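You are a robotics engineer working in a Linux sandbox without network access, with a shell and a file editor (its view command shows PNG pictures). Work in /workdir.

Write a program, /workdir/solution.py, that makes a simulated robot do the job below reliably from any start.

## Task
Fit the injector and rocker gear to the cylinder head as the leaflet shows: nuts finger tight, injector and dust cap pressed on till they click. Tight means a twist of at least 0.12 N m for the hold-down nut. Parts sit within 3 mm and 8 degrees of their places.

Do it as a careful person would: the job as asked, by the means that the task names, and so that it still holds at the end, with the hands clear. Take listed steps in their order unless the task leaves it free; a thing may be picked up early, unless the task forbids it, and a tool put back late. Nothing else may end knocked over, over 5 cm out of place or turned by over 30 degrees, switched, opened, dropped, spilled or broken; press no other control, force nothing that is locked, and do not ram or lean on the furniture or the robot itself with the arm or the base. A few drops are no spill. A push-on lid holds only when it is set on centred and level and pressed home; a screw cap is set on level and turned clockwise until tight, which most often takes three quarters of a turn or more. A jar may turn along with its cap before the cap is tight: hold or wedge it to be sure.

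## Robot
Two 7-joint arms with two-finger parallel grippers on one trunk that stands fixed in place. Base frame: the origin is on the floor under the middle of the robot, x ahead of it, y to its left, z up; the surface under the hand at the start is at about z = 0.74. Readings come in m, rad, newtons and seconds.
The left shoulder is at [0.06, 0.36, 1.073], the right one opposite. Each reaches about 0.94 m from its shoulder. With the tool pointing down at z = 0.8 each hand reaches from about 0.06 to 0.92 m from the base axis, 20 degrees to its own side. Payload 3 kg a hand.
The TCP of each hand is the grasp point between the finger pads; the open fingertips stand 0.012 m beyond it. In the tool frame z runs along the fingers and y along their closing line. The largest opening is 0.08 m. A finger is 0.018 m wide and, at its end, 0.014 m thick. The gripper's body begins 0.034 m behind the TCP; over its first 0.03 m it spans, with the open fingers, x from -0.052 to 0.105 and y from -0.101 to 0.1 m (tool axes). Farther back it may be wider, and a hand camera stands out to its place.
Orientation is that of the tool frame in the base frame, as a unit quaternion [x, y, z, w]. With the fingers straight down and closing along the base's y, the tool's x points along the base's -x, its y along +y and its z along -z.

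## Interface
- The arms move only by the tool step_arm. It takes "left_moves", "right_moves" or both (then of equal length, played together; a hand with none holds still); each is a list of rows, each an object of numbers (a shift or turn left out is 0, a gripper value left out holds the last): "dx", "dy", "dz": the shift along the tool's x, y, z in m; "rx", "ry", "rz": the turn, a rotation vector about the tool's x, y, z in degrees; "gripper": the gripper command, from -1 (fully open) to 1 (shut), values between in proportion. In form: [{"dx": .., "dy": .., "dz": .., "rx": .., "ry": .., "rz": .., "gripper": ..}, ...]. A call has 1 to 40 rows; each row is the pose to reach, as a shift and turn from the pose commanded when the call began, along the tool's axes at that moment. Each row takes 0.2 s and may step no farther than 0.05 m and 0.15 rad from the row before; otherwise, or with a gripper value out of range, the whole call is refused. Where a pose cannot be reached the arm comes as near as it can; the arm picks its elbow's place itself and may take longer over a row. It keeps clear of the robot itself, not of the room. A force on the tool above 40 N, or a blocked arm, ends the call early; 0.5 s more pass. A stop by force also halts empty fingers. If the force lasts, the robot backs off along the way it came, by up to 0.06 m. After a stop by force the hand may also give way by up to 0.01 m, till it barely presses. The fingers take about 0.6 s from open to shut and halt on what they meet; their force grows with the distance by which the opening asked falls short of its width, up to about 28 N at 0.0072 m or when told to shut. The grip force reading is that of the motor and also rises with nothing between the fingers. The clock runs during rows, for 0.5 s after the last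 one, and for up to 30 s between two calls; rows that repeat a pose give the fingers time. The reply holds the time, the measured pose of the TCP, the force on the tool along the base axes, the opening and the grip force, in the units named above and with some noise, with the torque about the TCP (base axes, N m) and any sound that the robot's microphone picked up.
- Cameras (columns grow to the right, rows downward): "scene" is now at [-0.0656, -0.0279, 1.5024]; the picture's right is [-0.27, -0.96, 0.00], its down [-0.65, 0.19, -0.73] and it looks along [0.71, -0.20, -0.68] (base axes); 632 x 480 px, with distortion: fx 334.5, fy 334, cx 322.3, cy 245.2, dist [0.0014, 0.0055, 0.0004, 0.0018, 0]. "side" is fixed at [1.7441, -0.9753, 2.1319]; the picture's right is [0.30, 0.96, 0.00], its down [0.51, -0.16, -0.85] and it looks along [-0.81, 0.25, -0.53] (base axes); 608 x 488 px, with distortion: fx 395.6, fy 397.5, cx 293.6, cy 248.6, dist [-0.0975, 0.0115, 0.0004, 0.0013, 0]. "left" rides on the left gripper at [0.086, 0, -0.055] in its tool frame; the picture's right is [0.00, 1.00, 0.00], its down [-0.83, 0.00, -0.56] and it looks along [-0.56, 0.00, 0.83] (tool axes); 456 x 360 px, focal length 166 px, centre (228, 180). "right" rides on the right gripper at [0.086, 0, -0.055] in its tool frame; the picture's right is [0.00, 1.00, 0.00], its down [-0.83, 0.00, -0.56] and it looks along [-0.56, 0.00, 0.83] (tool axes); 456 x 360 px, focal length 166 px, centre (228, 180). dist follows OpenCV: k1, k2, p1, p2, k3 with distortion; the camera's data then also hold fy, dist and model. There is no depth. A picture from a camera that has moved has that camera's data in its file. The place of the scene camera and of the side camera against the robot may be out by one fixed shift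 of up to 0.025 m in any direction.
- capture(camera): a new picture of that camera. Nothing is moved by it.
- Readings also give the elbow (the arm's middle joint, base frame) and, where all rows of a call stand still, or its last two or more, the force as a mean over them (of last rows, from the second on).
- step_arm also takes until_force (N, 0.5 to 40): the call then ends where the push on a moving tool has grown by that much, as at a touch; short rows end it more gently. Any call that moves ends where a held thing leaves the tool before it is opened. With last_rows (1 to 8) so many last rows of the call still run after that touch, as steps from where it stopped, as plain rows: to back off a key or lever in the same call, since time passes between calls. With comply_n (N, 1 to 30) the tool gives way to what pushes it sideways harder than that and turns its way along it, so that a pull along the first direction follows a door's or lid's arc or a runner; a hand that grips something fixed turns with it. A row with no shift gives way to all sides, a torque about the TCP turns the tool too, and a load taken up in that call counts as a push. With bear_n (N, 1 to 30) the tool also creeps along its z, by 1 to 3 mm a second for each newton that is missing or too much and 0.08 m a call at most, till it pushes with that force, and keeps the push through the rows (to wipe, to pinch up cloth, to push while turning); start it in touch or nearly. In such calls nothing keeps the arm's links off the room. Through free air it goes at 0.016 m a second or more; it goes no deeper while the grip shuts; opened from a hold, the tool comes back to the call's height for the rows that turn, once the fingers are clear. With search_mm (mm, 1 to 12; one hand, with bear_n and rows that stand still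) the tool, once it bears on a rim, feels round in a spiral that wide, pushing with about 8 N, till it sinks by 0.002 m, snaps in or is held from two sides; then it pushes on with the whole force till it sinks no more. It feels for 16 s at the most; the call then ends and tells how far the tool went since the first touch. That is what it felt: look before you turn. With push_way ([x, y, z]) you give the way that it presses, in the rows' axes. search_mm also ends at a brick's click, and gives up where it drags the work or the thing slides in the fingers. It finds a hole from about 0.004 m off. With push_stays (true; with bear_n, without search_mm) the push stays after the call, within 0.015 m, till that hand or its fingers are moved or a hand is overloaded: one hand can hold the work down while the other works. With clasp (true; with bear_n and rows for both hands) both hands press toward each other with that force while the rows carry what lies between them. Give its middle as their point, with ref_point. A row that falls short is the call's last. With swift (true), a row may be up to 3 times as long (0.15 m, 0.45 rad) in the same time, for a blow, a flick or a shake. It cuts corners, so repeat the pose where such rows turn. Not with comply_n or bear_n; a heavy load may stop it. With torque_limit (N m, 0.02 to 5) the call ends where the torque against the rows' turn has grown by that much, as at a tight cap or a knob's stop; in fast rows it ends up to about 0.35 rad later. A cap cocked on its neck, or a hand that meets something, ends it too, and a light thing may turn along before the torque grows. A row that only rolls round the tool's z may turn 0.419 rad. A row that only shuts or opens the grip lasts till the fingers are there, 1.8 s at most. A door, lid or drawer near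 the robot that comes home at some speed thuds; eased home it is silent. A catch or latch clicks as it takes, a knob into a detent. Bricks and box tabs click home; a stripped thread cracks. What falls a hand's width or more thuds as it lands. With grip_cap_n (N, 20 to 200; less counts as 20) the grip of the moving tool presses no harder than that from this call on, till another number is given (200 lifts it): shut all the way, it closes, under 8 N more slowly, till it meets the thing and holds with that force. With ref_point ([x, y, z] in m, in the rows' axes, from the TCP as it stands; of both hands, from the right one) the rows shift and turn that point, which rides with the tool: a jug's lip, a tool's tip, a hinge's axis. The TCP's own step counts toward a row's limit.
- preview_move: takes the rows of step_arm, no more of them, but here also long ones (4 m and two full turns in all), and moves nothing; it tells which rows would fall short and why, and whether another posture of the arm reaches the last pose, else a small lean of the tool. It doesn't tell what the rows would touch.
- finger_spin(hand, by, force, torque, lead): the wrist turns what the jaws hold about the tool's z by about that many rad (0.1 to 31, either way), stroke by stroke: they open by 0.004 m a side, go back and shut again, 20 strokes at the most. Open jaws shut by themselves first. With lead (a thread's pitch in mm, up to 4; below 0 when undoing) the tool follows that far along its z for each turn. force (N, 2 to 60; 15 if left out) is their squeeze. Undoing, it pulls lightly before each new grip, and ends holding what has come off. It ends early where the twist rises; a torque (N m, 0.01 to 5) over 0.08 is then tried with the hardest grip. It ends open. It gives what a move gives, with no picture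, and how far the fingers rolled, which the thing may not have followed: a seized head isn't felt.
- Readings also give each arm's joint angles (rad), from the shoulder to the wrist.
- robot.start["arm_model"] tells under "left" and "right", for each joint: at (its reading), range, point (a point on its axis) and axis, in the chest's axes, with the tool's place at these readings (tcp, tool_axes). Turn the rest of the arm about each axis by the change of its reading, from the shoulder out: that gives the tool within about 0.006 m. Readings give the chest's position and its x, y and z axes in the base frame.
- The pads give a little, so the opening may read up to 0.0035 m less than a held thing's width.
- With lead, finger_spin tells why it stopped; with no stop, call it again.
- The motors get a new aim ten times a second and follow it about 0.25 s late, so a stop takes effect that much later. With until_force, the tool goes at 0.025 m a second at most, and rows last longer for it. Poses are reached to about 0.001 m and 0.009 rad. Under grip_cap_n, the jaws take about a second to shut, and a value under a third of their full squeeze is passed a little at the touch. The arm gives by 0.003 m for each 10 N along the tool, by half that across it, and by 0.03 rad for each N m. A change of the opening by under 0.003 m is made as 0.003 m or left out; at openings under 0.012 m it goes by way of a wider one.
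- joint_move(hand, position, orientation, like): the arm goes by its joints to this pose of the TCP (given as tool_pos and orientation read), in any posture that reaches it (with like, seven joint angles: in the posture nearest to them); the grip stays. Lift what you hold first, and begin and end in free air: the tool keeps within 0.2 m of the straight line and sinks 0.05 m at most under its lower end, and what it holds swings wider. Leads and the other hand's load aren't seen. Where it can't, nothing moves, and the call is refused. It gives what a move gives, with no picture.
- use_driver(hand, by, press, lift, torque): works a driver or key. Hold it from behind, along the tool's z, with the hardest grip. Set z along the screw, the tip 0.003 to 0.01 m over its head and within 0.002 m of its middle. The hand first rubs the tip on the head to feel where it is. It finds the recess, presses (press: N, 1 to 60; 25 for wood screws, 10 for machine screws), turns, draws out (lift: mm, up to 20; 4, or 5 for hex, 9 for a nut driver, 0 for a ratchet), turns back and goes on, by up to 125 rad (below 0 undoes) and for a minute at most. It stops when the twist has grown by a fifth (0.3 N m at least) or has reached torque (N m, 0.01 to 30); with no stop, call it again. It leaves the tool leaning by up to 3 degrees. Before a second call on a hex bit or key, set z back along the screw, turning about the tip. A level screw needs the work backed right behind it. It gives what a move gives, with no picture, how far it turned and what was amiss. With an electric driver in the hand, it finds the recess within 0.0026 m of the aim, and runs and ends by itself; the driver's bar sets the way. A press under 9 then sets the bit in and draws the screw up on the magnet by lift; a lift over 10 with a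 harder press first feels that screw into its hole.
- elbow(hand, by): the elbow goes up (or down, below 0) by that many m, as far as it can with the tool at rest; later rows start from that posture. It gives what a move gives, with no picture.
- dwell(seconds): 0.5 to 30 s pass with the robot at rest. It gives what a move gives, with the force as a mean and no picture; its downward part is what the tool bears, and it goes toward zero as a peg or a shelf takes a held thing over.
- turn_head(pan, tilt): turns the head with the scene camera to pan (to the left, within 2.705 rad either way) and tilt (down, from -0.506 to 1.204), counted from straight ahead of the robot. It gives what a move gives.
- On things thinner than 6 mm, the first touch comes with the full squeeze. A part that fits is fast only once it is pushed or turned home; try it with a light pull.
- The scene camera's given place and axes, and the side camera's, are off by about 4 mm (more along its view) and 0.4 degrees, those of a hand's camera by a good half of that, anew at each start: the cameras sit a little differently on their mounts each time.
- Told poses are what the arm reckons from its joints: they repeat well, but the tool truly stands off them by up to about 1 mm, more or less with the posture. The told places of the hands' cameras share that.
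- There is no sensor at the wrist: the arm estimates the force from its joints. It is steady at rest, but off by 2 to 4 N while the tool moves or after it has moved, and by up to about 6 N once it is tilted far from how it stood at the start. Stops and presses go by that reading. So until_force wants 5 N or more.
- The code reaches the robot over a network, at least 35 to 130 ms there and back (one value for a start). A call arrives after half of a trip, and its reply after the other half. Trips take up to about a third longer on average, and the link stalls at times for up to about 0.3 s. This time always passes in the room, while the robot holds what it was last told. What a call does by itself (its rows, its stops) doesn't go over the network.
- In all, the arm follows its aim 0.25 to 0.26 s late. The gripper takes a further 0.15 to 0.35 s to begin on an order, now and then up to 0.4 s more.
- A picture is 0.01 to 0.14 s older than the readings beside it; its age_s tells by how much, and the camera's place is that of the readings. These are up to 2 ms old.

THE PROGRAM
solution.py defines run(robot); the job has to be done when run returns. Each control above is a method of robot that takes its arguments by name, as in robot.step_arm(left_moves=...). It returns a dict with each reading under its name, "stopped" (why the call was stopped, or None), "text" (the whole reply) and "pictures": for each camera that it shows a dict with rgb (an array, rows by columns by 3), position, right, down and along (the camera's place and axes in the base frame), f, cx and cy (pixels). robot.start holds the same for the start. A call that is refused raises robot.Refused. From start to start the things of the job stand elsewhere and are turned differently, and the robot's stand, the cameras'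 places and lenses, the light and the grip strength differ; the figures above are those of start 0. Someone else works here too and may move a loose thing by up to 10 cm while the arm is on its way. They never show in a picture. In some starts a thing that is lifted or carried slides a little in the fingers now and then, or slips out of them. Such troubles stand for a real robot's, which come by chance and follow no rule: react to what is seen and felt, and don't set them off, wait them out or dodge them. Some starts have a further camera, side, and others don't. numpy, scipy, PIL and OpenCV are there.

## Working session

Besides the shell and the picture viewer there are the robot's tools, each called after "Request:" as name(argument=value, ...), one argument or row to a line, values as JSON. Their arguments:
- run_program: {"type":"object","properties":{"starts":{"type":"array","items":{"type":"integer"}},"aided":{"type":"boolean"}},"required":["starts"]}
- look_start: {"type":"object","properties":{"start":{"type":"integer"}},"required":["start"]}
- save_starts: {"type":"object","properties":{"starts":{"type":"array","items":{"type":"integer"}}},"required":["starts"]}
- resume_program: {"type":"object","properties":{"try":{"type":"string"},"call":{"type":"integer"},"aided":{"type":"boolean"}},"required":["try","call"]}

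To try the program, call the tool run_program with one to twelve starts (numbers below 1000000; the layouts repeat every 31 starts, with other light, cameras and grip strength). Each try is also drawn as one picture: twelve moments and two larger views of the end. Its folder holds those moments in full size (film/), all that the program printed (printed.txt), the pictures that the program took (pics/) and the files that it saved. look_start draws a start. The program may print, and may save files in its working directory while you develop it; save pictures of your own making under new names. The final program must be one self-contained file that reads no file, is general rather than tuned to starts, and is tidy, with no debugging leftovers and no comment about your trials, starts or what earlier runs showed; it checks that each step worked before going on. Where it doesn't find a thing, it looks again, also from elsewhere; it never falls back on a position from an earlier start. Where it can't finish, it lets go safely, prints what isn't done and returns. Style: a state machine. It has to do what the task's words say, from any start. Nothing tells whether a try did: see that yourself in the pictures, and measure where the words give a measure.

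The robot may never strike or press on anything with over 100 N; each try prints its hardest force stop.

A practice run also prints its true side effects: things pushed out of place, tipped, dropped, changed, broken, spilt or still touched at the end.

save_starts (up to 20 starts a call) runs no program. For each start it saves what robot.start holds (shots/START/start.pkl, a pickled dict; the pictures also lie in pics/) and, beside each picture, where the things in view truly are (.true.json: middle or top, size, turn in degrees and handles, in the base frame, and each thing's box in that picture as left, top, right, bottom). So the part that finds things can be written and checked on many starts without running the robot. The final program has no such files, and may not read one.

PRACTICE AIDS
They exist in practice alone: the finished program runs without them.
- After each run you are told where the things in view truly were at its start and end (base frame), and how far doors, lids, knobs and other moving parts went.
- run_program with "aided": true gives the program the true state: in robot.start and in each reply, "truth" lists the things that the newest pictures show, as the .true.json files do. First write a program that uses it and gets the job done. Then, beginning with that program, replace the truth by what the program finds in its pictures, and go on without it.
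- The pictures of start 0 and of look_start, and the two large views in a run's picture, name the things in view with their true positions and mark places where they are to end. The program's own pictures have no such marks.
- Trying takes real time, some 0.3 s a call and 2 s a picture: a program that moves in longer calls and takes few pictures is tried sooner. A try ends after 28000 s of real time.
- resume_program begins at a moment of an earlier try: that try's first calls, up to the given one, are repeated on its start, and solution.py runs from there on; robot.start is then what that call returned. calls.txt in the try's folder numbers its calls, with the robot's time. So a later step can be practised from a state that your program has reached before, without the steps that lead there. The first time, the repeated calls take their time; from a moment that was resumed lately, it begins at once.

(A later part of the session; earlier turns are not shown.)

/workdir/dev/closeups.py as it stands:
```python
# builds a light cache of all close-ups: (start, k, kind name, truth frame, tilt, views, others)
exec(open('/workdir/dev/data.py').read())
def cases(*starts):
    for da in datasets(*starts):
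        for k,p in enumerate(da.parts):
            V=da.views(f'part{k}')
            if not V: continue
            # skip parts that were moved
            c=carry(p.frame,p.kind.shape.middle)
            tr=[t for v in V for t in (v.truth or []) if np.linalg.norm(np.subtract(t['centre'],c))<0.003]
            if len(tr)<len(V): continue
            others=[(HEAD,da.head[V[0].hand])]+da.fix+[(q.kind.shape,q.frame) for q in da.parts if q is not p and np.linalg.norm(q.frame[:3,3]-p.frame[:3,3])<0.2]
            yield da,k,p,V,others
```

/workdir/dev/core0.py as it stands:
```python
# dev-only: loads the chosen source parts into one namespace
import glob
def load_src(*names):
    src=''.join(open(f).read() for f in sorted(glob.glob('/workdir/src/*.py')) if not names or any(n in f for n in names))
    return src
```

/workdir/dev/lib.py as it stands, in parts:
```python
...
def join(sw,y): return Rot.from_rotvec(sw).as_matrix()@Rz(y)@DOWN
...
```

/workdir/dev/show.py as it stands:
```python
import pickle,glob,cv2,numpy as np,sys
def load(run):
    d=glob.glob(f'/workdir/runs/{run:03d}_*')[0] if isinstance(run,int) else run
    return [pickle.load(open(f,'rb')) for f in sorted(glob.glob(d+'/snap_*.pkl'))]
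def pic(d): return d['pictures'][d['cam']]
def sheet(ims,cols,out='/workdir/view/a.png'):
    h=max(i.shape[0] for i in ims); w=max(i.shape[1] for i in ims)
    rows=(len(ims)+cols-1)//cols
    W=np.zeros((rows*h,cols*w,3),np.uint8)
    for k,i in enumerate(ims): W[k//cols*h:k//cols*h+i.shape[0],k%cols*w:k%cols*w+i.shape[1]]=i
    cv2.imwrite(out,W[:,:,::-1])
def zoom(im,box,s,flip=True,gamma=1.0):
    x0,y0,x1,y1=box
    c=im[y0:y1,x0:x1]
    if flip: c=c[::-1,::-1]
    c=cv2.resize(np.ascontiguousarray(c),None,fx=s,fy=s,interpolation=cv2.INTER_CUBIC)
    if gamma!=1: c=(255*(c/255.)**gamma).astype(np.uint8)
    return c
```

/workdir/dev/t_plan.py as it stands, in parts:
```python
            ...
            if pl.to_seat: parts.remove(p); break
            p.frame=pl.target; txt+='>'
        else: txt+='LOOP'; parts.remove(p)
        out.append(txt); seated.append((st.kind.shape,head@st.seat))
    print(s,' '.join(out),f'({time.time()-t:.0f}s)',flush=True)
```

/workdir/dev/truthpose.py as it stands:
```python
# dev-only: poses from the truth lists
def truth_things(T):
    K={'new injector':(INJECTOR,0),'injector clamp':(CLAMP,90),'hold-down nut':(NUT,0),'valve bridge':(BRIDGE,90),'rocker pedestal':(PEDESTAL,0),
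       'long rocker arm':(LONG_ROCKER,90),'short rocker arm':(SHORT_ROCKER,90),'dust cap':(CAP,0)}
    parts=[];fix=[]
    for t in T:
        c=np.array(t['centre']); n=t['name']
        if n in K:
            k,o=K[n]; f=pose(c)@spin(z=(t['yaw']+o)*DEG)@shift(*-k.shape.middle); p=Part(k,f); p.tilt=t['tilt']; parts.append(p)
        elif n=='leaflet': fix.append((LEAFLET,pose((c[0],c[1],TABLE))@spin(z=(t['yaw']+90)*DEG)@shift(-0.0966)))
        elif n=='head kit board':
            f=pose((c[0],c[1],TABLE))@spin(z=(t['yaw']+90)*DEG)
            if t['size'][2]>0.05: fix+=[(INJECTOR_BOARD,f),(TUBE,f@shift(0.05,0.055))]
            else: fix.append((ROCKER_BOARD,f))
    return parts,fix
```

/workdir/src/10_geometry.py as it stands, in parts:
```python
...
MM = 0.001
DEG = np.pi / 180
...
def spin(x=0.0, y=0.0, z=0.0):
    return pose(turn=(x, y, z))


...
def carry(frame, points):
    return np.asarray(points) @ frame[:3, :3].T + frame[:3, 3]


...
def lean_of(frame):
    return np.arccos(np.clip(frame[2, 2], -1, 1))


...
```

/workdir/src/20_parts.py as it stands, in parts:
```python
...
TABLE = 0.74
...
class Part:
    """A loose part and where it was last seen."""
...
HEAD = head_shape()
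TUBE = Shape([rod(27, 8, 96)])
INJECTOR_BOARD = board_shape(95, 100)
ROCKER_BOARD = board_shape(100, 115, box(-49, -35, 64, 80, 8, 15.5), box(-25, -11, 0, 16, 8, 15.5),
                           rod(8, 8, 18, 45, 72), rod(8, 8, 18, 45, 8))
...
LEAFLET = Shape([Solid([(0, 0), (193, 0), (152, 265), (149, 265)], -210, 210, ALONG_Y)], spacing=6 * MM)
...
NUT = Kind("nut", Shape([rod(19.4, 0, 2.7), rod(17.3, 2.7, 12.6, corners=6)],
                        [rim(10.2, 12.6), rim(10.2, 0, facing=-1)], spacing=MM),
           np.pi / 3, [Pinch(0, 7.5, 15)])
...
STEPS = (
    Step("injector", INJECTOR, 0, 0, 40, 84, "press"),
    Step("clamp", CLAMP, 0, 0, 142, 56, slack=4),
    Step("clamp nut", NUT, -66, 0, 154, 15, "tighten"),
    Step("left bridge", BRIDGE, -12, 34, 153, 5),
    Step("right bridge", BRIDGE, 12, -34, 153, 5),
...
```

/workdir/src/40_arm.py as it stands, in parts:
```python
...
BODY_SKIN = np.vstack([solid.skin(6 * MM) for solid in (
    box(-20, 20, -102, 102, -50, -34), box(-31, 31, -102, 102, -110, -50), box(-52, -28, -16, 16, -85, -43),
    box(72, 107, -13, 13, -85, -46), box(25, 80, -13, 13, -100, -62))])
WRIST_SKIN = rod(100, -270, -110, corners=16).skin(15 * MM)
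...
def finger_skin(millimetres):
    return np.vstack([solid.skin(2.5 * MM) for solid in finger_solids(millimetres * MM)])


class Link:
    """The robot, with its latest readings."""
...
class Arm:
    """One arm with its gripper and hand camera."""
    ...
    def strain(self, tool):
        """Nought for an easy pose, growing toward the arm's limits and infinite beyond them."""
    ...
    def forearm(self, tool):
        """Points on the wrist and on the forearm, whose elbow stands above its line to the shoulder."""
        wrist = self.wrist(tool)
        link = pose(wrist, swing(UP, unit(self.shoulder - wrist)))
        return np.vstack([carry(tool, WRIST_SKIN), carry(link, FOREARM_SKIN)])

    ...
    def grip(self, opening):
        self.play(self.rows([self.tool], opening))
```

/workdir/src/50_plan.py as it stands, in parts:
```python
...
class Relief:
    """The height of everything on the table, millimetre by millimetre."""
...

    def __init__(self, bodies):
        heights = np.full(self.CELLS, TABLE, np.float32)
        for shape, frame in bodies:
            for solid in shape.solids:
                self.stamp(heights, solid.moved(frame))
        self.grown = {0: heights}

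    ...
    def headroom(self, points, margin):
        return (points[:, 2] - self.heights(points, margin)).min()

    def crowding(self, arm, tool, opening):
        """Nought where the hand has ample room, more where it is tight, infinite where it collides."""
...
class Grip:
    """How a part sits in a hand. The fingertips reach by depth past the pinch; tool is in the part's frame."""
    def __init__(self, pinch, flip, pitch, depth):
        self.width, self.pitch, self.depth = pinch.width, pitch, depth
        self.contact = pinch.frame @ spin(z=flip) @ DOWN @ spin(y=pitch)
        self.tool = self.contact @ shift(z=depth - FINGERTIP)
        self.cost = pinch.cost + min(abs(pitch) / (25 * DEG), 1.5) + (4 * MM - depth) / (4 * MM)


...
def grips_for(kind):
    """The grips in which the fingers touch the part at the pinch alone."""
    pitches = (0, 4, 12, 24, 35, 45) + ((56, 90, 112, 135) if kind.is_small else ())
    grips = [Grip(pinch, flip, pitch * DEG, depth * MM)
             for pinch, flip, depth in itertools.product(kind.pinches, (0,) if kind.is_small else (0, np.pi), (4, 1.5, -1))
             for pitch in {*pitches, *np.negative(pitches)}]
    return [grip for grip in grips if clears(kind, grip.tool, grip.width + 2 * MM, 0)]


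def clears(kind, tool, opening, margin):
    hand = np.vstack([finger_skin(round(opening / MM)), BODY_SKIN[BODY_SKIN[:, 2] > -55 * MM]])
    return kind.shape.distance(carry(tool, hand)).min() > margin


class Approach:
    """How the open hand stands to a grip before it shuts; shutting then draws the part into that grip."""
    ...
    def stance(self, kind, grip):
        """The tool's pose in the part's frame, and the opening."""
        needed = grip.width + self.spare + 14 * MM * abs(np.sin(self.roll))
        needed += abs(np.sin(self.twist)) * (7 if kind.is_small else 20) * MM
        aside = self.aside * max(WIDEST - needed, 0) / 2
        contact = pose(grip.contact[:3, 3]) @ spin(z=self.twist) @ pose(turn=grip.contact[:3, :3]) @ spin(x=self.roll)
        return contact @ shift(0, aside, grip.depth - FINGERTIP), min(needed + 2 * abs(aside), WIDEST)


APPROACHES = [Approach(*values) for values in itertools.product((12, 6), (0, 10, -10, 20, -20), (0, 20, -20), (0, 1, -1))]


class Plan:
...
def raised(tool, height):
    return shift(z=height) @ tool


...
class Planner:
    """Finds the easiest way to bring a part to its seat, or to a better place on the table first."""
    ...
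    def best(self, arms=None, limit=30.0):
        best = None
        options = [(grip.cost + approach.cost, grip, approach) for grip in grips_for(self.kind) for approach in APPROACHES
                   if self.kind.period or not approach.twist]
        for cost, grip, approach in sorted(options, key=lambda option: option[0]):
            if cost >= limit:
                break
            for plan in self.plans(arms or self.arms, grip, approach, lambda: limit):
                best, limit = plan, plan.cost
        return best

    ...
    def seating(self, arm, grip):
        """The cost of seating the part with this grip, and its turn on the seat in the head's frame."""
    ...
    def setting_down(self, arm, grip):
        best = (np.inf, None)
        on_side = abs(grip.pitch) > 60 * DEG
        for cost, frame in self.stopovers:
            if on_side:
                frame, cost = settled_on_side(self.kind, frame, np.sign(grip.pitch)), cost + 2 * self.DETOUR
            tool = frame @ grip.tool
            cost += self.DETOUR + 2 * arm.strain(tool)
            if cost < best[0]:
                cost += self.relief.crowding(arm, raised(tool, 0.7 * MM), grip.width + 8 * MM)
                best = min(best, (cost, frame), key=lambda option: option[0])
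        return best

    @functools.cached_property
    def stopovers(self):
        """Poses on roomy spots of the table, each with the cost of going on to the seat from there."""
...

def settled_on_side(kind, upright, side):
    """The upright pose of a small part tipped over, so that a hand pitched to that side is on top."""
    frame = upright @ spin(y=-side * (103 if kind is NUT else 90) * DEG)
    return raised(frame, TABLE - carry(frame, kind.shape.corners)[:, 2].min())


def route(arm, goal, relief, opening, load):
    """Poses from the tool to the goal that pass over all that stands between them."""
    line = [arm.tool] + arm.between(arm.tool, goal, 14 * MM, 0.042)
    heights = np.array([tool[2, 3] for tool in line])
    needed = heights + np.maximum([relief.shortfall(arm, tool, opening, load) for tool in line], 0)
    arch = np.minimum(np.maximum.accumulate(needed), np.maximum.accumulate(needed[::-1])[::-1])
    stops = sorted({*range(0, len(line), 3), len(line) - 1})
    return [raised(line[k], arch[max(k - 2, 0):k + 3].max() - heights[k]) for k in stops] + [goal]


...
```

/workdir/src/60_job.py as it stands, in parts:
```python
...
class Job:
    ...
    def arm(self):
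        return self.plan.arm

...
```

```bash
cd /workdir && python3 - <<'EOF'
import re
p='src/50_plan.py'; s=open(p).read()
s=s.replace('''    def __init__(self, bodies):
        heights = np.full(self.CELLS, TABLE, np.float32)
''','''    def __init__(self, bodies, floor=TABLE):
        heights = np.full(self.CELLS, floor, np.float32)
''')
s=s.replace('''    pitches = (0, 4, 12, 24, 35, 45) + ((56, 90, 112, 135) if kind.is_small else ())
    grips = [Grip(pinch, flip, pitch * DEG, depth * MM)
             for pinch, flip, depth in itertools.product(kind.pinches, (0,) if kind.is_small else (0, np.pi), (4, 1.5, -1))
             for pitch in {*pitches, *np.negative(pitches)}]
''','''    pitches = (0, 4, 12, 24, 35, 45) + ((56, 66, 78, 90, 103, 135, 155) if kind.is_small else ())
    flips = (0, np.pi) if kind.period > 2 else (0,)
    grips = [Grip(pinch, flip, pitch * DEG, depth * MM)
             for pinch, flip, depth in itertools.product(kind.pinches, flips, (4, 1.5, -1))
             for pitch in sorted({*pitches, *np.negative(pitches)})]
''')
s=s.replace('''APPROACHES = [Approach(*values) for values in itertools.product((12, 6), (0, 10, -10, 20, -20), (0, 20, -20), (0, 1, -1))]
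''','''APPROACHES = [Approach(*values) for values in itertools.product(
    (12, 6), (0, 10, -10, 20, -20), (0, 14, -14, 28, -28, 45, -45, 58, -58), (0, 1, -1))]
''')
s=s.replace('''        needed += abs(np.sin(self.twist)) * (7 if kind.is_small else 20) * MM
''','''        if kind.is_small:
            needed += 7 * MM * abs(np.sin(self.twist))
        else:
            needed = needed / np.cos(self.twist) + 20 * MM * abs(np.tan(self.twist))
''')
s=s.replace('''        options = [(grip.cost + approach.cost, grip, approach) for grip in grips_for(self.kind) for approach in APPROACHES
                   if self.kind.period or not approach.twist]
''','''        options = [(grip.cost + approach.cost, grip, approach) for grip in grips_for(self.kind)
                   for approach in APPROACHES if abs(approach.twist) <= self.kind.period / 2]
''')
s=s.replace('''        best = (np.inf, None)
        on_side = abs(grip.pitch) > 60 * DEG
        for cost, frame in self.stopovers:
            if on_side:
                frame, cost = settled_on_side(self.kind, frame, np.sign(grip.pitch)), cost + 2 * self.DETOUR
            tool = frame @ grip.tool
            cost += self.DETOUR + 2 * arm.strain(tool)
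            if cost < best[0]:
                cost += self.relief.crowding(arm, raised(tool, 0.7 * MM), grip.width + 8 * MM)
                best = min(best, (cost, frame), key=lambda option: option[0])
        return best
''','''        """The cost and pose of a stopover. A small part let go at a tilt falls upright or onto its side."""
        best = (np.inf, None)
        for tilt, extra in ((0, 0), (20, 1), (32, 3), (90, 12), (108, 12)) if self.kind.is_small else ((0, 0),):
            if abs(abs(grip.pitch) - tilt * DEG) > 50 * DEG or (tilt and abs(grip.pitch) < 30 * DEG):
                continue
            tipped = spin(y=-np.sign(grip.pitch) * tilt * DEG)
            tipped = raised(tipped, -carry(tipped, self.kind.shape.corners)[:, 2].min())
            if carry(tipped @ grip.tool, BODY_SKIN)[:, 2].min() < 2 * MM:
                continue
            for onward, frame in self.stopovers:
                cost, tool = onward + extra + self.DETOUR, frame @ tipped @ grip.tool
                if cost < best[0]:
                    cost += 2 * arm.strain(tool)
                if cost < best[0]:
                    cost += self.relief.crowding(arm, raised(tool, 0.7 * MM), grip.width + 8 * MM)
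                    best = min(best, (cost, frame @ tipped), key=lambda option: option[0])
        return best
''')
i=s.index('def settled_on_side'); j=s.index('def route')
s=s[:i]+s[j:]
open(p,'w').write(s)
p='dev/t_plan.py'; s=open(p).read()
s=s.replace("p.frame=pl.target; txt+='>'","""p.frame=pl.target; txt+='>'
            if lean_of(p.frame)>0.1:
                tl=lean_of(p.frame)/DEG; txt+=f'({tl:.0f})'; sg=-np.sign(pl.grip.pitch); up=p.frame@spin(y=-sg*tl*DEG)
                p.frame=up@spin(y=sg*(0 if tl<50 else 103 if p.kind is NUT else 90)*DEG); p.frame=raised(p.frame,TABLE-carry(p.frame,p.kind.shape.corners)[:,2].min())""")
open(p,'w').write(s)
EOF
(python3 dev/t_plan.py 2 14 17 > /tmp/a.txt &  python3 dev/t_plan.py 18 21 23 >/tmp/b.txt; wait); cat /tmp/a.txt /tmp/b.txt
```

```text
2 l1 r1 l1 r2p-4x-10 --right bridge[ 0.22 -0.11] r1p-4 r1p-4 r2p-4x25 l7p-4 l10p12d2>r0 l1 (102s)
14 r0 r2 r0 r2p-12x10 r14p-24d2O>r1p4x10 r1 r2 r6p-12~28 r0 --right rocker nut[0.21 0.06] l23p-103d-1>(108)r12p66>(20)r0 (59s)
17 r0 r2p-4d2 r0 r2x20d2 r2x20d2 r6x18d2~10 r0 r5~28 r4d2~10 --right rocker nut[0.04 0.16] r1 (18s)
18 r10p-24>r0 r3 l2 r2p-12x-10 r4p4x20 --pedestal[ 0.02 -0.39] r13p12x-75>r2p-12 r2p4 r10p-4d2~14 l14p24d-1>r2 r0 (34s)
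21 r4~10 l3p-12d2 l3~14 r2x20d2 r2p4x10 r1 r1 r4p-4~28 l8p-12d-1>r0 l9p-12d2~10>r0 l20p-90d-1>(90)r12p66>(20)r0 (22s)
23 l2 l2 r0 r2x-20d2 r3p-12x10 r1 r3~14 r0 l5>r0 l8p12d2>r0 r16p78d-1>(32)r0 (14s)
```

```bash
cd /workdir && sed -i 's/flips = (0, np.pi) if kind.period > 2 else (0,)/flips = (0, np.pi) if kind.period > np.pi else (0,)/' src/50_plan.py && cat > dev/t_why.py <<'EOF'
exec(open('/workdir/dev/data.py').read())
import collections
L=pickle.load(open('/workdir/dev/layouts.pkl','rb')); K={s.kind.name:s.kind for s in STEPS}; SH=dict(LEAFLET=LEAFLET,TUBE=TUBE,A=INJECTOR_BOARD,B=ROCKER_BOARD)
class R: pass
cases=[(2,4,(0.22,-0.11)),(18,5,None),(17,9,(0.04,0.16)),(26,10,(0.14,0.09)),(1,9,(0.18,0.11))]
for s,k,at in cases:
    st=STEPS[k]
    r=R(); r.start=pickle.load(open(f'/workdir/shots/{s}/start.pkl','rb')); link=Link(r); arms=[Arm(link,n) for n in('left','right')]
    head,fx,P=L[s]; fix=[(SH[n],f) for n,f in fx]; parts=[Part(K[n],f) for n,f in P]
    for a in arms:a.head=head
    p=min([q for q in parts if q.kind is st.kind],key=lambda q:np.linalg.norm((q.middle-head[:3,3])[:2]-(at or 0)))
    rel=Relief([(HEAD,head)]+fix+[(q.kind.shape,head@q.seat) for q in STEPS[:k]])
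    pl=Planner(arms,p,st,rel); C=collections.Counter(); best=[]
    print(s,st.name,'seatings',sorted((round(pl.seating(a,g)[0],1),a.name[0],round(g.pitch/DEG)) for a in arms for g in grips_for(p.kind))[:4],'stop',[round(c,1) for c,_ in pl.stopovers[:3]])
    for g in grips_for(p.kind):
        for ap in APPROACHES:
            if ap.aside or ap.spare<0.01 or abs(ap.twist)>p.kind.period/2: continue
            stance,op=ap.stance(p.kind,g)
            for f in p.frame@p.kind.turns:
                t=f@stance
                if t[2,2]>-0.6: continue
                for a in arms:
                    if a.strain(t)==np.inf: C['reach']+=1; continue
                    h=(rel.headroom(carry(t,finger_skin(round(op/MM))),1)-MM,rel.headroom(carry(t,BODY_SKIN),4)-2.5*MM,rel.headroom(carry(t,WRIST_SKIN),15)-10*MM,rel.headroom(a.forearm(t),15)-10*MM)
                    C[''.join(c for c,v in zip('FBWA',h) if v<0)]+=1
                    best.append((round(min(h)*1000,1),a.name[0],round(g.pitch/DEG),round(ap.roll/DEG),round(ap.twist/DEG),np.round(np.array(h)*1000).tolist(),clears(p.kind,stance,op,1.5*MM)))
    print('  ',dict(C)); [print('    ',b) for b in sorted(best,reverse=True)[:3]]
EOF
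python3 dev/t_why.py
```

```text
2 right bridge seatings [(np.float64(0.1), 'r', 0), (np.float64(0.4), 'r', 4), (np.float64(0.4), 'r', 4), (np.float64(0.6), 'r', -4)] stop [np.float64(1.5), np.float64(1.5), np.float64(1.5)]
   {'reach': 34443, 'FBWA': 616, 'FB': 248, 'FBA': 80, 'FWA': 160, 'F': 51, 'BWA': 16, 'WA': 10, 'FA': 14, 'B': 2}
     (np.float64(-4.0), 'r', 24, 10, 45, [-4.0, 22.0, -2.0, -2.0], np.True_)
     (np.float64(-5.5), 'r', 24, 10, 58, [-5.0, 22.0, 51.0, 7.0], np.True_)
     (np.float64(-5.5), 'r', 24, 10, 58, [-5.0, 22.0, 4.0, -1.0], np.True_)
18 pedestal seatings [(inf, 'l', -45), (inf, 'l', -45), (inf, 'l', -45), (inf, 'l', -45)] stop [np.float64(inf), np.float64(inf), inf]
   {'reach': 18400, 'B': 421, '': 9031}
     (np.float64(38.1), 'r', 4, 0, -45, [38.0, 76.0, 144.0, 144.0], np.True_)
     (np.float64(38.1), 'r', -4, 0, -45, [38.0, 76.0, 144.0, 144.0], np.True_)
     (np.float64(37.5), 'r', 0, 0, -45, [37.0, 77.0, 144.0, 144.0], np.True_)
17 right rocker nut seatings [(np.float64(0.3), 'r', 0), (np.float64(0.3), 'r', 0), (np.float64(3.3), 'r', -4), (np.float64(3.3), 'r', -4)] stop [np.float64(0.3), np.float64(0.3), np.float64(0.3)]
   {'reach': 54, 'FBWA': 34, 'BWA': 8}
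     (np.float64(-139.0), 'r', -56, -10, -28, [-3.0, -126.0, -139.0, -139.0], np.True_)
     (np.float64(-139.2), 'r', -56, -20, 14, [1.0, -131.0, -139.0, -139.0], np.True_)
     (np.float64(-139.4), 'r', -56, 20, 0, [-5.0, -130.0, -139.0, -139.0], np.True_)
26 dust cap seatings [(np.float64(0.3), 'r', 0), (np.float64(0.3), 'r', 0), (np.float64(0.5), 'l', 0), (np.float64(0.5), 'l', 0)] stop [np.float64(0.3), np.float64(0.3), np.float64(0.3)]
   {'reach': 5422, 'FB': 413, 'FBA': 52, 'FBWA': 1771, 'B': 67, 'BWA': 195}
     (np.float64(-15.0), 'l', -35, -20, 0, [-9.0, -15.0, 61.0, 33.0], np.True_)
     (np.float64(-16.9), 'l', -35, -20, 0, [-9.0, -17.0, 59.0, 31.0], np.True_)
     (np.float64(-19.7), 'l', -24, -20, 0, [-5.0, -20.0, 78.0, 53.0], np.True_)
1 right rocker nut seatings [(np.float64(0.4), 'r', 0), (np.float64(0.4), 'r', 0), (np.float64(3.3), 'r', -4), (np.float64(3.3), 'r', -4)] stop [np.float64(0.4), np.float64(0.4), np.float64(0.4)]
   {'reach': 6722, 'B': 8, 'BWA': 20, 'FBWA': 86, 'FB': 60, 'FBA': 4}
     (np.float64(-44.0), 'l', 24, -20, 14, [-5.0, -44.0, -17.0, -17.0], np.True_)
     (np.float64(-44.8), 'l', 24, -20, 14, [-7.0, -45.0, -19.0, -19.0], np.True_)
     (np.float64(-76.9), 'l', 24, -20, 0, [-5.0, -77.0, -4.0, -4.0], np.True_)
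```

```bash
cd /workdir && cat dev/t_fix.py; echo ------; cat dev/t_det2.py; echo -----; cat dev/t_loc.py; echo ----; cat dev/recal.py
```

```text
exec(open('/workdir/dev/data.py').read())
FLAT=(0.005,0.005,0.0007,0.001,0.001,0.05)
for da in datasets(*map(int,sys.argv[1:])):
    h=da.head['right']; t=time.time(); V=da.views(('survey','calibrate'))
    B=[(HEAD,h)]; out=[]
    for shape,side in ((INJECTOR_BOARD,1),(ROCKER_BOARD,-1),(LEAFLET,0)):
        A=Atlas(V,B,(0.66,h[1,3]),(0.38,0.6))
        if shape is LEAFLET: m,f=A.paper_edge(0.42,np.arange(-24,25,1.5)*DEG)
        else: m=0; f=A.outlines(shape,np.arange(-33,34,3)*DEG)[0]
        F=Fit(shape,f,V,FLAT,(3,2,1.5),B); B.append((shape,F.frame))
        T=[g for s,g in da.fix if s is shape]
        e=lambda f: f"{p6(min((inverse(g)@f for g in T),key=lambda d:np.linalg.norm(d[:3,3])))}" if T else 'no truth'
        d=min((inverse(g)@F.frame for g in T),key=lambda d:np.linalg.norm(d[:3,3])) if T else np.eye(4)
        out.append(f"{m:.2f} {F.support:.2f} {d[:2,3]*1000} {yaw_of(d)/DEG:.1f}")
    print(da.start,' | '.join(out),round(time.time()-t),flush=True)
------
exec(open('/workdir/dev/data.py').read())
def nearest(views,point,n):
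    V=[v for v in views if v.shows(point[None])[0]]
    return sorted(V,key=lambda v:np.linalg.norm(v.camera[:3,3]-point))[:n]
for da in datasets(*map(int,sys.argv[1:])):
    h=da.head['right']; t=time.time(); V=da.views(('survey','calibrate'))
    B=[(HEAD,h)]+[b for b in da.fix if b[0] in (LEAFLET,TUBE)]
    A=Atlas(V,B,(0.3,h[1,3]-0.58),(1.03,h[1,3]+0.58))
    out=[]
    for k in (PEDESTAL,CLAMP,LONG_ROCKER,SHORT_ROCKER,BRIDGE):
        S=A.sightings(k.shape,np.arange(0,k.period,7.5*DEG),[TABLE,TABLE+BOARD],6 if k is BRIDGE else 4)
        P=[p for p in da.parts if p.kind is k]
        def ok(f): return any(np.linalg.norm((carry(f,k.shape.middle)-carry(p.frame,k.shape.middle))[:2])<0.008 and abs(wrap(yaw_of(f)-yaw_of(p.frame),k.period))<0.3 for p in P)
        F=[Fit(k.shape,f,nearest(V,carry(f,k.shape.middle),5),(0.004,0.004,0.004,0.1,0.1,0.1),(2.5,2,1.5,1.5),B) for m,f in S]
        out.append(k.name[:3]+' '+' '.join(f"{'*' if ok(f.frame) else ''}{m*100:.0f}/{f.support*100:.0f}" for (m,_),f in zip(S,F)))
    print(da.start,' | '.join(out),round(time.time()-t),flush=True)
-----
exec(open('/workdir/dev/closeups.py').read())
rng=np.random.default_rng(0); R={}
names=sys.argv[1].split(',')
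for da,k,p,V,others in cases(*map(int,sys.argv[2:])):
    if p.kind is INJECTOR or not any(n in p.kind.name for n in names): continue
    t=time.time(); c=p.middle+np.r_[rng.uniform(-0.008,0.008,2),0]
    kind,fit=Scene(V,c,[o for o in others if o[0] in (HEAD,LEAFLET,TUBE,INJECTOR.shape)+BOARDS]).recognise(lookalikes(p.kind))
    if kind is None: print(da.start,p.kind.name,'NONE'); continue
    e=(carry(fit.frame,kind.shape.middle)-p.middle)*1000; lean=lean_of(fit.frame)/DEG
    dy=wrap(yaw_of(fit.frame)-yaw_of(p.frame),kind.period or 1e-9)/DEG if p.tilt<15 else 0
    bad=kind is not p.kind or np.abs(e).max()>2 or abs(lean-p.tilt)>5 or (abs(dy)>3 and kind is not NUT)
    R[da.start,k]=(kind.name,fit.frame,fit.support)
    print('BAD' if bad else 'ok ',da.start,k,p.kind.name,'->',kind.name,e,f'lean {lean:.0f}/{p.tilt} dy {dy:.1f} sup {fit.support:.2f} {time.time()-t:.1f}s',flush=True)
pickle.dump(R,open(f'/workdir/dev/loc_big{sys.argv[2]}.pkl','wb'))
----
exec(open('/workdir/dev/data.py').read())
rng=np.random.default_rng(1)
for da in datasets(*map(int,sys.argv[1:])):
    t=pickle.load(open(da.dir+'/truth.pkl','rb')); o=[]
    for k,h in enumerate(('left','right')):
        V=da.views(('calibrate','survey'),h); t0=time.time(); old=da.mount[h].copy()
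        h0=pose(np.r_[np.round(da.head[h][:2,3],2)+rng.normal(0,0.003,2),TABLE])
        f,s=calibrated_head(h0,V)
        t['head'][k]=f; t['mount'][k]=da.mount[h]; o.append(f"{s:.2f} {np.abs(f[:2,3]-np.round(f[:2,3],2)).max()*1000:.1f} dm {gap(old,da.mount[h])*1000:.1f} {time.time()-t0:.0f}s")
    print(da.start,*o,end=' | '); pickle.dump(t,open(da.dir+'/truth.pkl','wb'))
```

```bash
cd /workdir && ls runs/010_start10 | grep -v snap_; cat runs/010_start10/printed.txt | tail -5; python3 - <<'EOF'
import pickle
d=pickle.load(open('/workdir/runs/010_start10/snap_030.pkl','rb'))
print(d.keys()); print(d.get('truth')[:2] if d.get('truth') else None); print(d['text'][-300:])
EOF
grep -v "fit " runs/010_start22/log.txt | cut -c1-250 | grep -A7 "== tighten" | head -30; grep -h "fit " runs/010_start10/log.txt | cut -c1-150 | sed -n 4,40p
```

```text
all.txt
calls.txt
film
film.png
fits.pkl
log.txt
pics
printed.txt
solution.py
dict_keys(['stopped', 'text', 'time', 'left_tool_pos', 'left_orientation', 'left_wrist_force', 'left_ft_torque', 'left_width', 'left_grasp_force', 'left_joint angles', 'left_elbow', 'right_tool_pos', 'right_orientation', 'right_wrist_force', 'right_ft_torque', 'right_width', 'right_grasp_force', 'right_joint angles', 'right_elbow', 'chest position', 'chest axes', 'head pan, tilt', 'truth', 'pictures', "left joints allow a turn about the tool's z of", 'taken', "right joints allow a turn about the tool's z of", 'left_mean force', 'right_mean force', 'stopped in row 19 (left hand)', 'heard', 'cam', 'tag', 'step'])
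[{'name': 'injector clamp', 'centre': [0.609, -0.01, 0.948], 'size': [0.035, 0.096, 0.012], 'yaw': -90.0, 'tilt': 1, 'foot_top_z': [0.941, 0.954]}, {'name': 'valve bridge', 'centre': [0.525, -0.176, 0.753], 'size': [0.015, 0.068, 0.014], 'yaw': 85.0, 'tilt': 10, 'foot_top_z': [0.74, 0.765]}]
taken
== tighten [clamp nut] #124 t=157 pic 37
  #125 t=219.2 finger_spin l n=0 {'hand': 'left', 'by': 31, 'force': 15, 'torque': 0.2, 'lead': 1.5} pos=[574.1 -61.4 916.9] F=[-0.8, 0.8, 0.2] w=24.5 g=0.0 h=6.7 fingers rolled: 19.024 | strokes: 7
  #126 t=279.0 finger_spin l n=0 {'hand': 'left', 'by': 31, 'force': 15, 'torque': 0.2, 'lead': 1.5} pos=[573.5 -61.1 915.9] F=[-1.7, -1.0, -0.9] w=24.5 g=0.0 h=5.7 fingers rolled: 15.708 | strokes: 6
  #127 t=310.7 finger_spin l n=0 {'hand': 'left', 'by': 31, 'force': 15, 'torque': 0.2, 'lead': 1.5} pos=[573.5 -61.1 916.2] F=[-0.5, 1.1, -1.0] w=23.6 g=0.0 h=6.0 fingers rolled: 2.356 | strokes: 4 | stopped: the twist at the wrist rose to the torqu
== release [clamp nut] #127 t=311 pic 37
  #128 t=311.9 step_arm l n=1 {} pos=[573.5 -61.1 916.2] F=[-0.5, 1.1, -1.0] w=20.5 g=0.1 h=6.0 
== choose [left bridge] #130 t=313 pic 38
== inspect [left bridge] #130 t=313 pic 38
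  fit injector v[20, 21] moved [-0.3 -0.5 -1.3][-0.6 -0.1 -0.9] sup 0.59 at [689.9 293.6 750.7][ -0.4  -0.6 -90.9]
  fit injector v[20, 21] moved [-0.5  1.3  0.8][-0.  -0.   0.1] sup 0.55 at [689.5 294.9 751.5][ -0.   -0.  -90.8]
  fit injector v[22] moved [-0.4 -0.5 -0. ][-0.  -0.  -0.1] sup 0.45 at [689.6 293.7 850.8][ -0.6  -0.2 -45.7]
  fit injector v[23] moved [-0.1  0.2 -0. ][-0.4  0.   0.1] sup 0.54 at [641.8 -11.9 871.5][  0.1  -0.4 -75.1]
  fit head v[23] moved [-0.1  0.2 -0.7][-0.  0.  0.] sup 0.63 at [640.  -10.6 741. ][-0.2 -0.1  0. ]
  fit injector v[24] moved [ 0. -0.  0.][-0.1  0.  -0. ] sup 0.52 at [639.2 -11.3 866.8][ -0.6  -0.3 -75.1]
  fit head v[24] moved [ 0.1 -0.1 -0.2][-0.  0.  0.] sup 0.64 at [640.2 -10.9 741.5][-0.2 -0.1 -0. ]
  fit clamp v[26, 27] moved [ 0.6 -0.2 -0.8][ 1.   5.4 -0.5] sup 0.61 at [735.3 225.1 747.4][  8.1  -0.5 166.3]
  fit clamp v[28] moved [-0.5  0.4 -0.1][ 0.6 -0.3  0.5] sup 0.59 at [735.4 226.1 777.1][  7.8   0.6 165.7]
  fit clamp v[29] moved [ 0.2  0.3 -0.2][ 0.1  0.1 -0.5] sup 0.49 at [640.8  -9.7 945.6][-0.3 -0.2  0.2]
  fit head v[29] moved [ 0.2  0.3 -0.4][ 0.  -0.  -0.1] sup 0.60 at [640.4 -10.5 741.3][-0.2 -0.1 -0.1]
  fit clamp v[30] moved [ 0.1  0.1 -0.1][ 0.2 -0.1 -0.1] sup 0.48 at [640.5  -9.9 941.6][ 0.3  0.5 -0.2]
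  fit head v[30] moved [-0.2  0.2 -1. ][ 0.  0. -0.] sup 0.59 at [639.8 -10.6 740.6][-0.2 -0.1 -0. ]
  fit nut v[32, 33] moved [ 0.1 -0.1 -0.8][-1.9 -1.2 16.3] sup 0.51 at [493.3 163.7 739.7][-2.4 -0.2 68.3]
  fit nut v[32, 33] moved [ 0.2 -0.2 -1. ][-1.6 -2.  12.2] sup 0.54 at [493.4 163.6 739.5][-2.6 -0.9 79.2]
  fit nut v[32, 33] moved [ 0.2 -0.2 -1. ][-1.3 -2.3 -1.4] sup 0.54 at [493.4 163.7 739.5][-2.7 -1.  80.6]
  fit nut v[32, 33] moved [ 0.2 -0.2 -1. ][ -1.   -2.4 -15.3] sup 0.54 at [493.4 163.7 739.5][-2.7 -0.9 81.7]
  fit nut v[32, 33] moved [-0.4  0.2 -0. ][-0.  -0.   1.2] sup 0.52 at [493.  163.8 739.4][-0.  -0.  80.4]
  fit nut v[34] moved [0.3 0.9 0.1][ 0.1 -1.3 -1.2] sup 0.47 at [493.  164.4 769.1][ -0.9  -0.9 -38.5]
  fit nut v[35] moved [-0.5 -0.1 -0.1][-0.2 -0.2 -1. ] sup 0.65 at [574.  -10.4 918.2][-0.2 -0.5  1.1]
  fit head v[35] moved [-0.5  0.4  0.3][ 0. -0.  0.] sup 0.53 at [639.7 -10.3 742. ][-0.2 -0.2  0. ]
  fit nut v[36] moved [ 0.1  0.  -0. ][-0.2  0.   0.4] sup 0.74 at [573.1  -9.6 913.1][-0.   0.  -0.4]
  fit head v[36] moved [-0.4  0.3  0. ][ 0. -0. -0.] sup 0.54 at [639.9 -10.4 741.7][-0.2 -0.2 -0.1]
  fit bridge v[38, 39] moved [ 0.1 -0.3  0. ][-0.4 -0.1  0.1] sup 0.52 at [ 666.2 -205.4  747.9][ -0.2   0.6 168.1]
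  fit bridge v[38, 39] moved [-0.1  0.1  0. ][-0. -0.  0.] sup 0.52 at [ 666.1 -205.3  747.9][ -0.    0.  168.2]
  fit bridge v[40] moved [-0.8 -0.9  0. ][-0.  -0.4 -0.2] sup 0.53 at [ 666.5 -205.7  777.2][ -0.5   0.2 168.2]
  fit bridge v[41] moved [-0.4 -0.2 -0. ][-0.2 -0.3 -0.7] sup 0.55 at [628.3  23.5 905.4][   0.9   -0.1 -179.2]
  fit head v[41] moved [-0.1 -0.2 -0.3][-0.   0.  -0.1] sup 0.57 at [640.3 -10.7 741.5][-0.1 -0.1 -0. ]
  fit bridge v[42] moved [ 0.1 -0.2  0.1][-0.2 -0.  -0.4] sup 0.54 at [627.1  23.2 901.1][   0.2    0.2 -179.9]
  fit head v[42] moved [-0.3  0.2  0. ][-0.  0. -0.] sup 0.56 at [640.2 -10.3 741.9][-0.1 -0.1  0. ]
  fit bridge v[44, 45] moved [ 0.5  0.3 -1.2][ 0.9 -9.8  0.6] sup 0.55 at [ 526.7 -175.6  744.7][-15.   -2.1 175. ]
  fit bridge v[46] moved [-1.4 -0.1 -0. ][ 0.2 -0.6 -0.8] sup 0.49 at [ 527.8 -176.3  775.2][-15.9  -1.1 175. ]
  fit bridge v[47] moved [ 0.4 -0.3  0. ][-0.1 -0.3  0. ] sup 0.36 at [652.  -43.3 906.4][-0.5  0.2  0.1]
  fit head v[47] moved [ 0.3 -0.2  0.7][-0.  -0.   0.1] sup 0.48 at [640.9 -10.6 742.5][-0.1 -0.2  0.1]
  fit bridge v[48] moved [-0.7 -0.3 -0.1][ 0.2  0.1 -0.3] sup 0.25 at [652.2 -43.6 902.5][-0.3 -0.4  0.4]
  fit head v[48] moved [0.3 0.2 0.1][0.  0.  0.1] sup 0.45 at [640.6 -10.2 741.9][-0.1 -0.1  0.2]
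  fit pedestal v[50, 51] moved [ 0.4  0.3 -2.1][ 0.2 -0.4 -0.5] sup 0.54 at [ 376.6 -245.6  737.4][ -0.3  -0.4 135.5]
```

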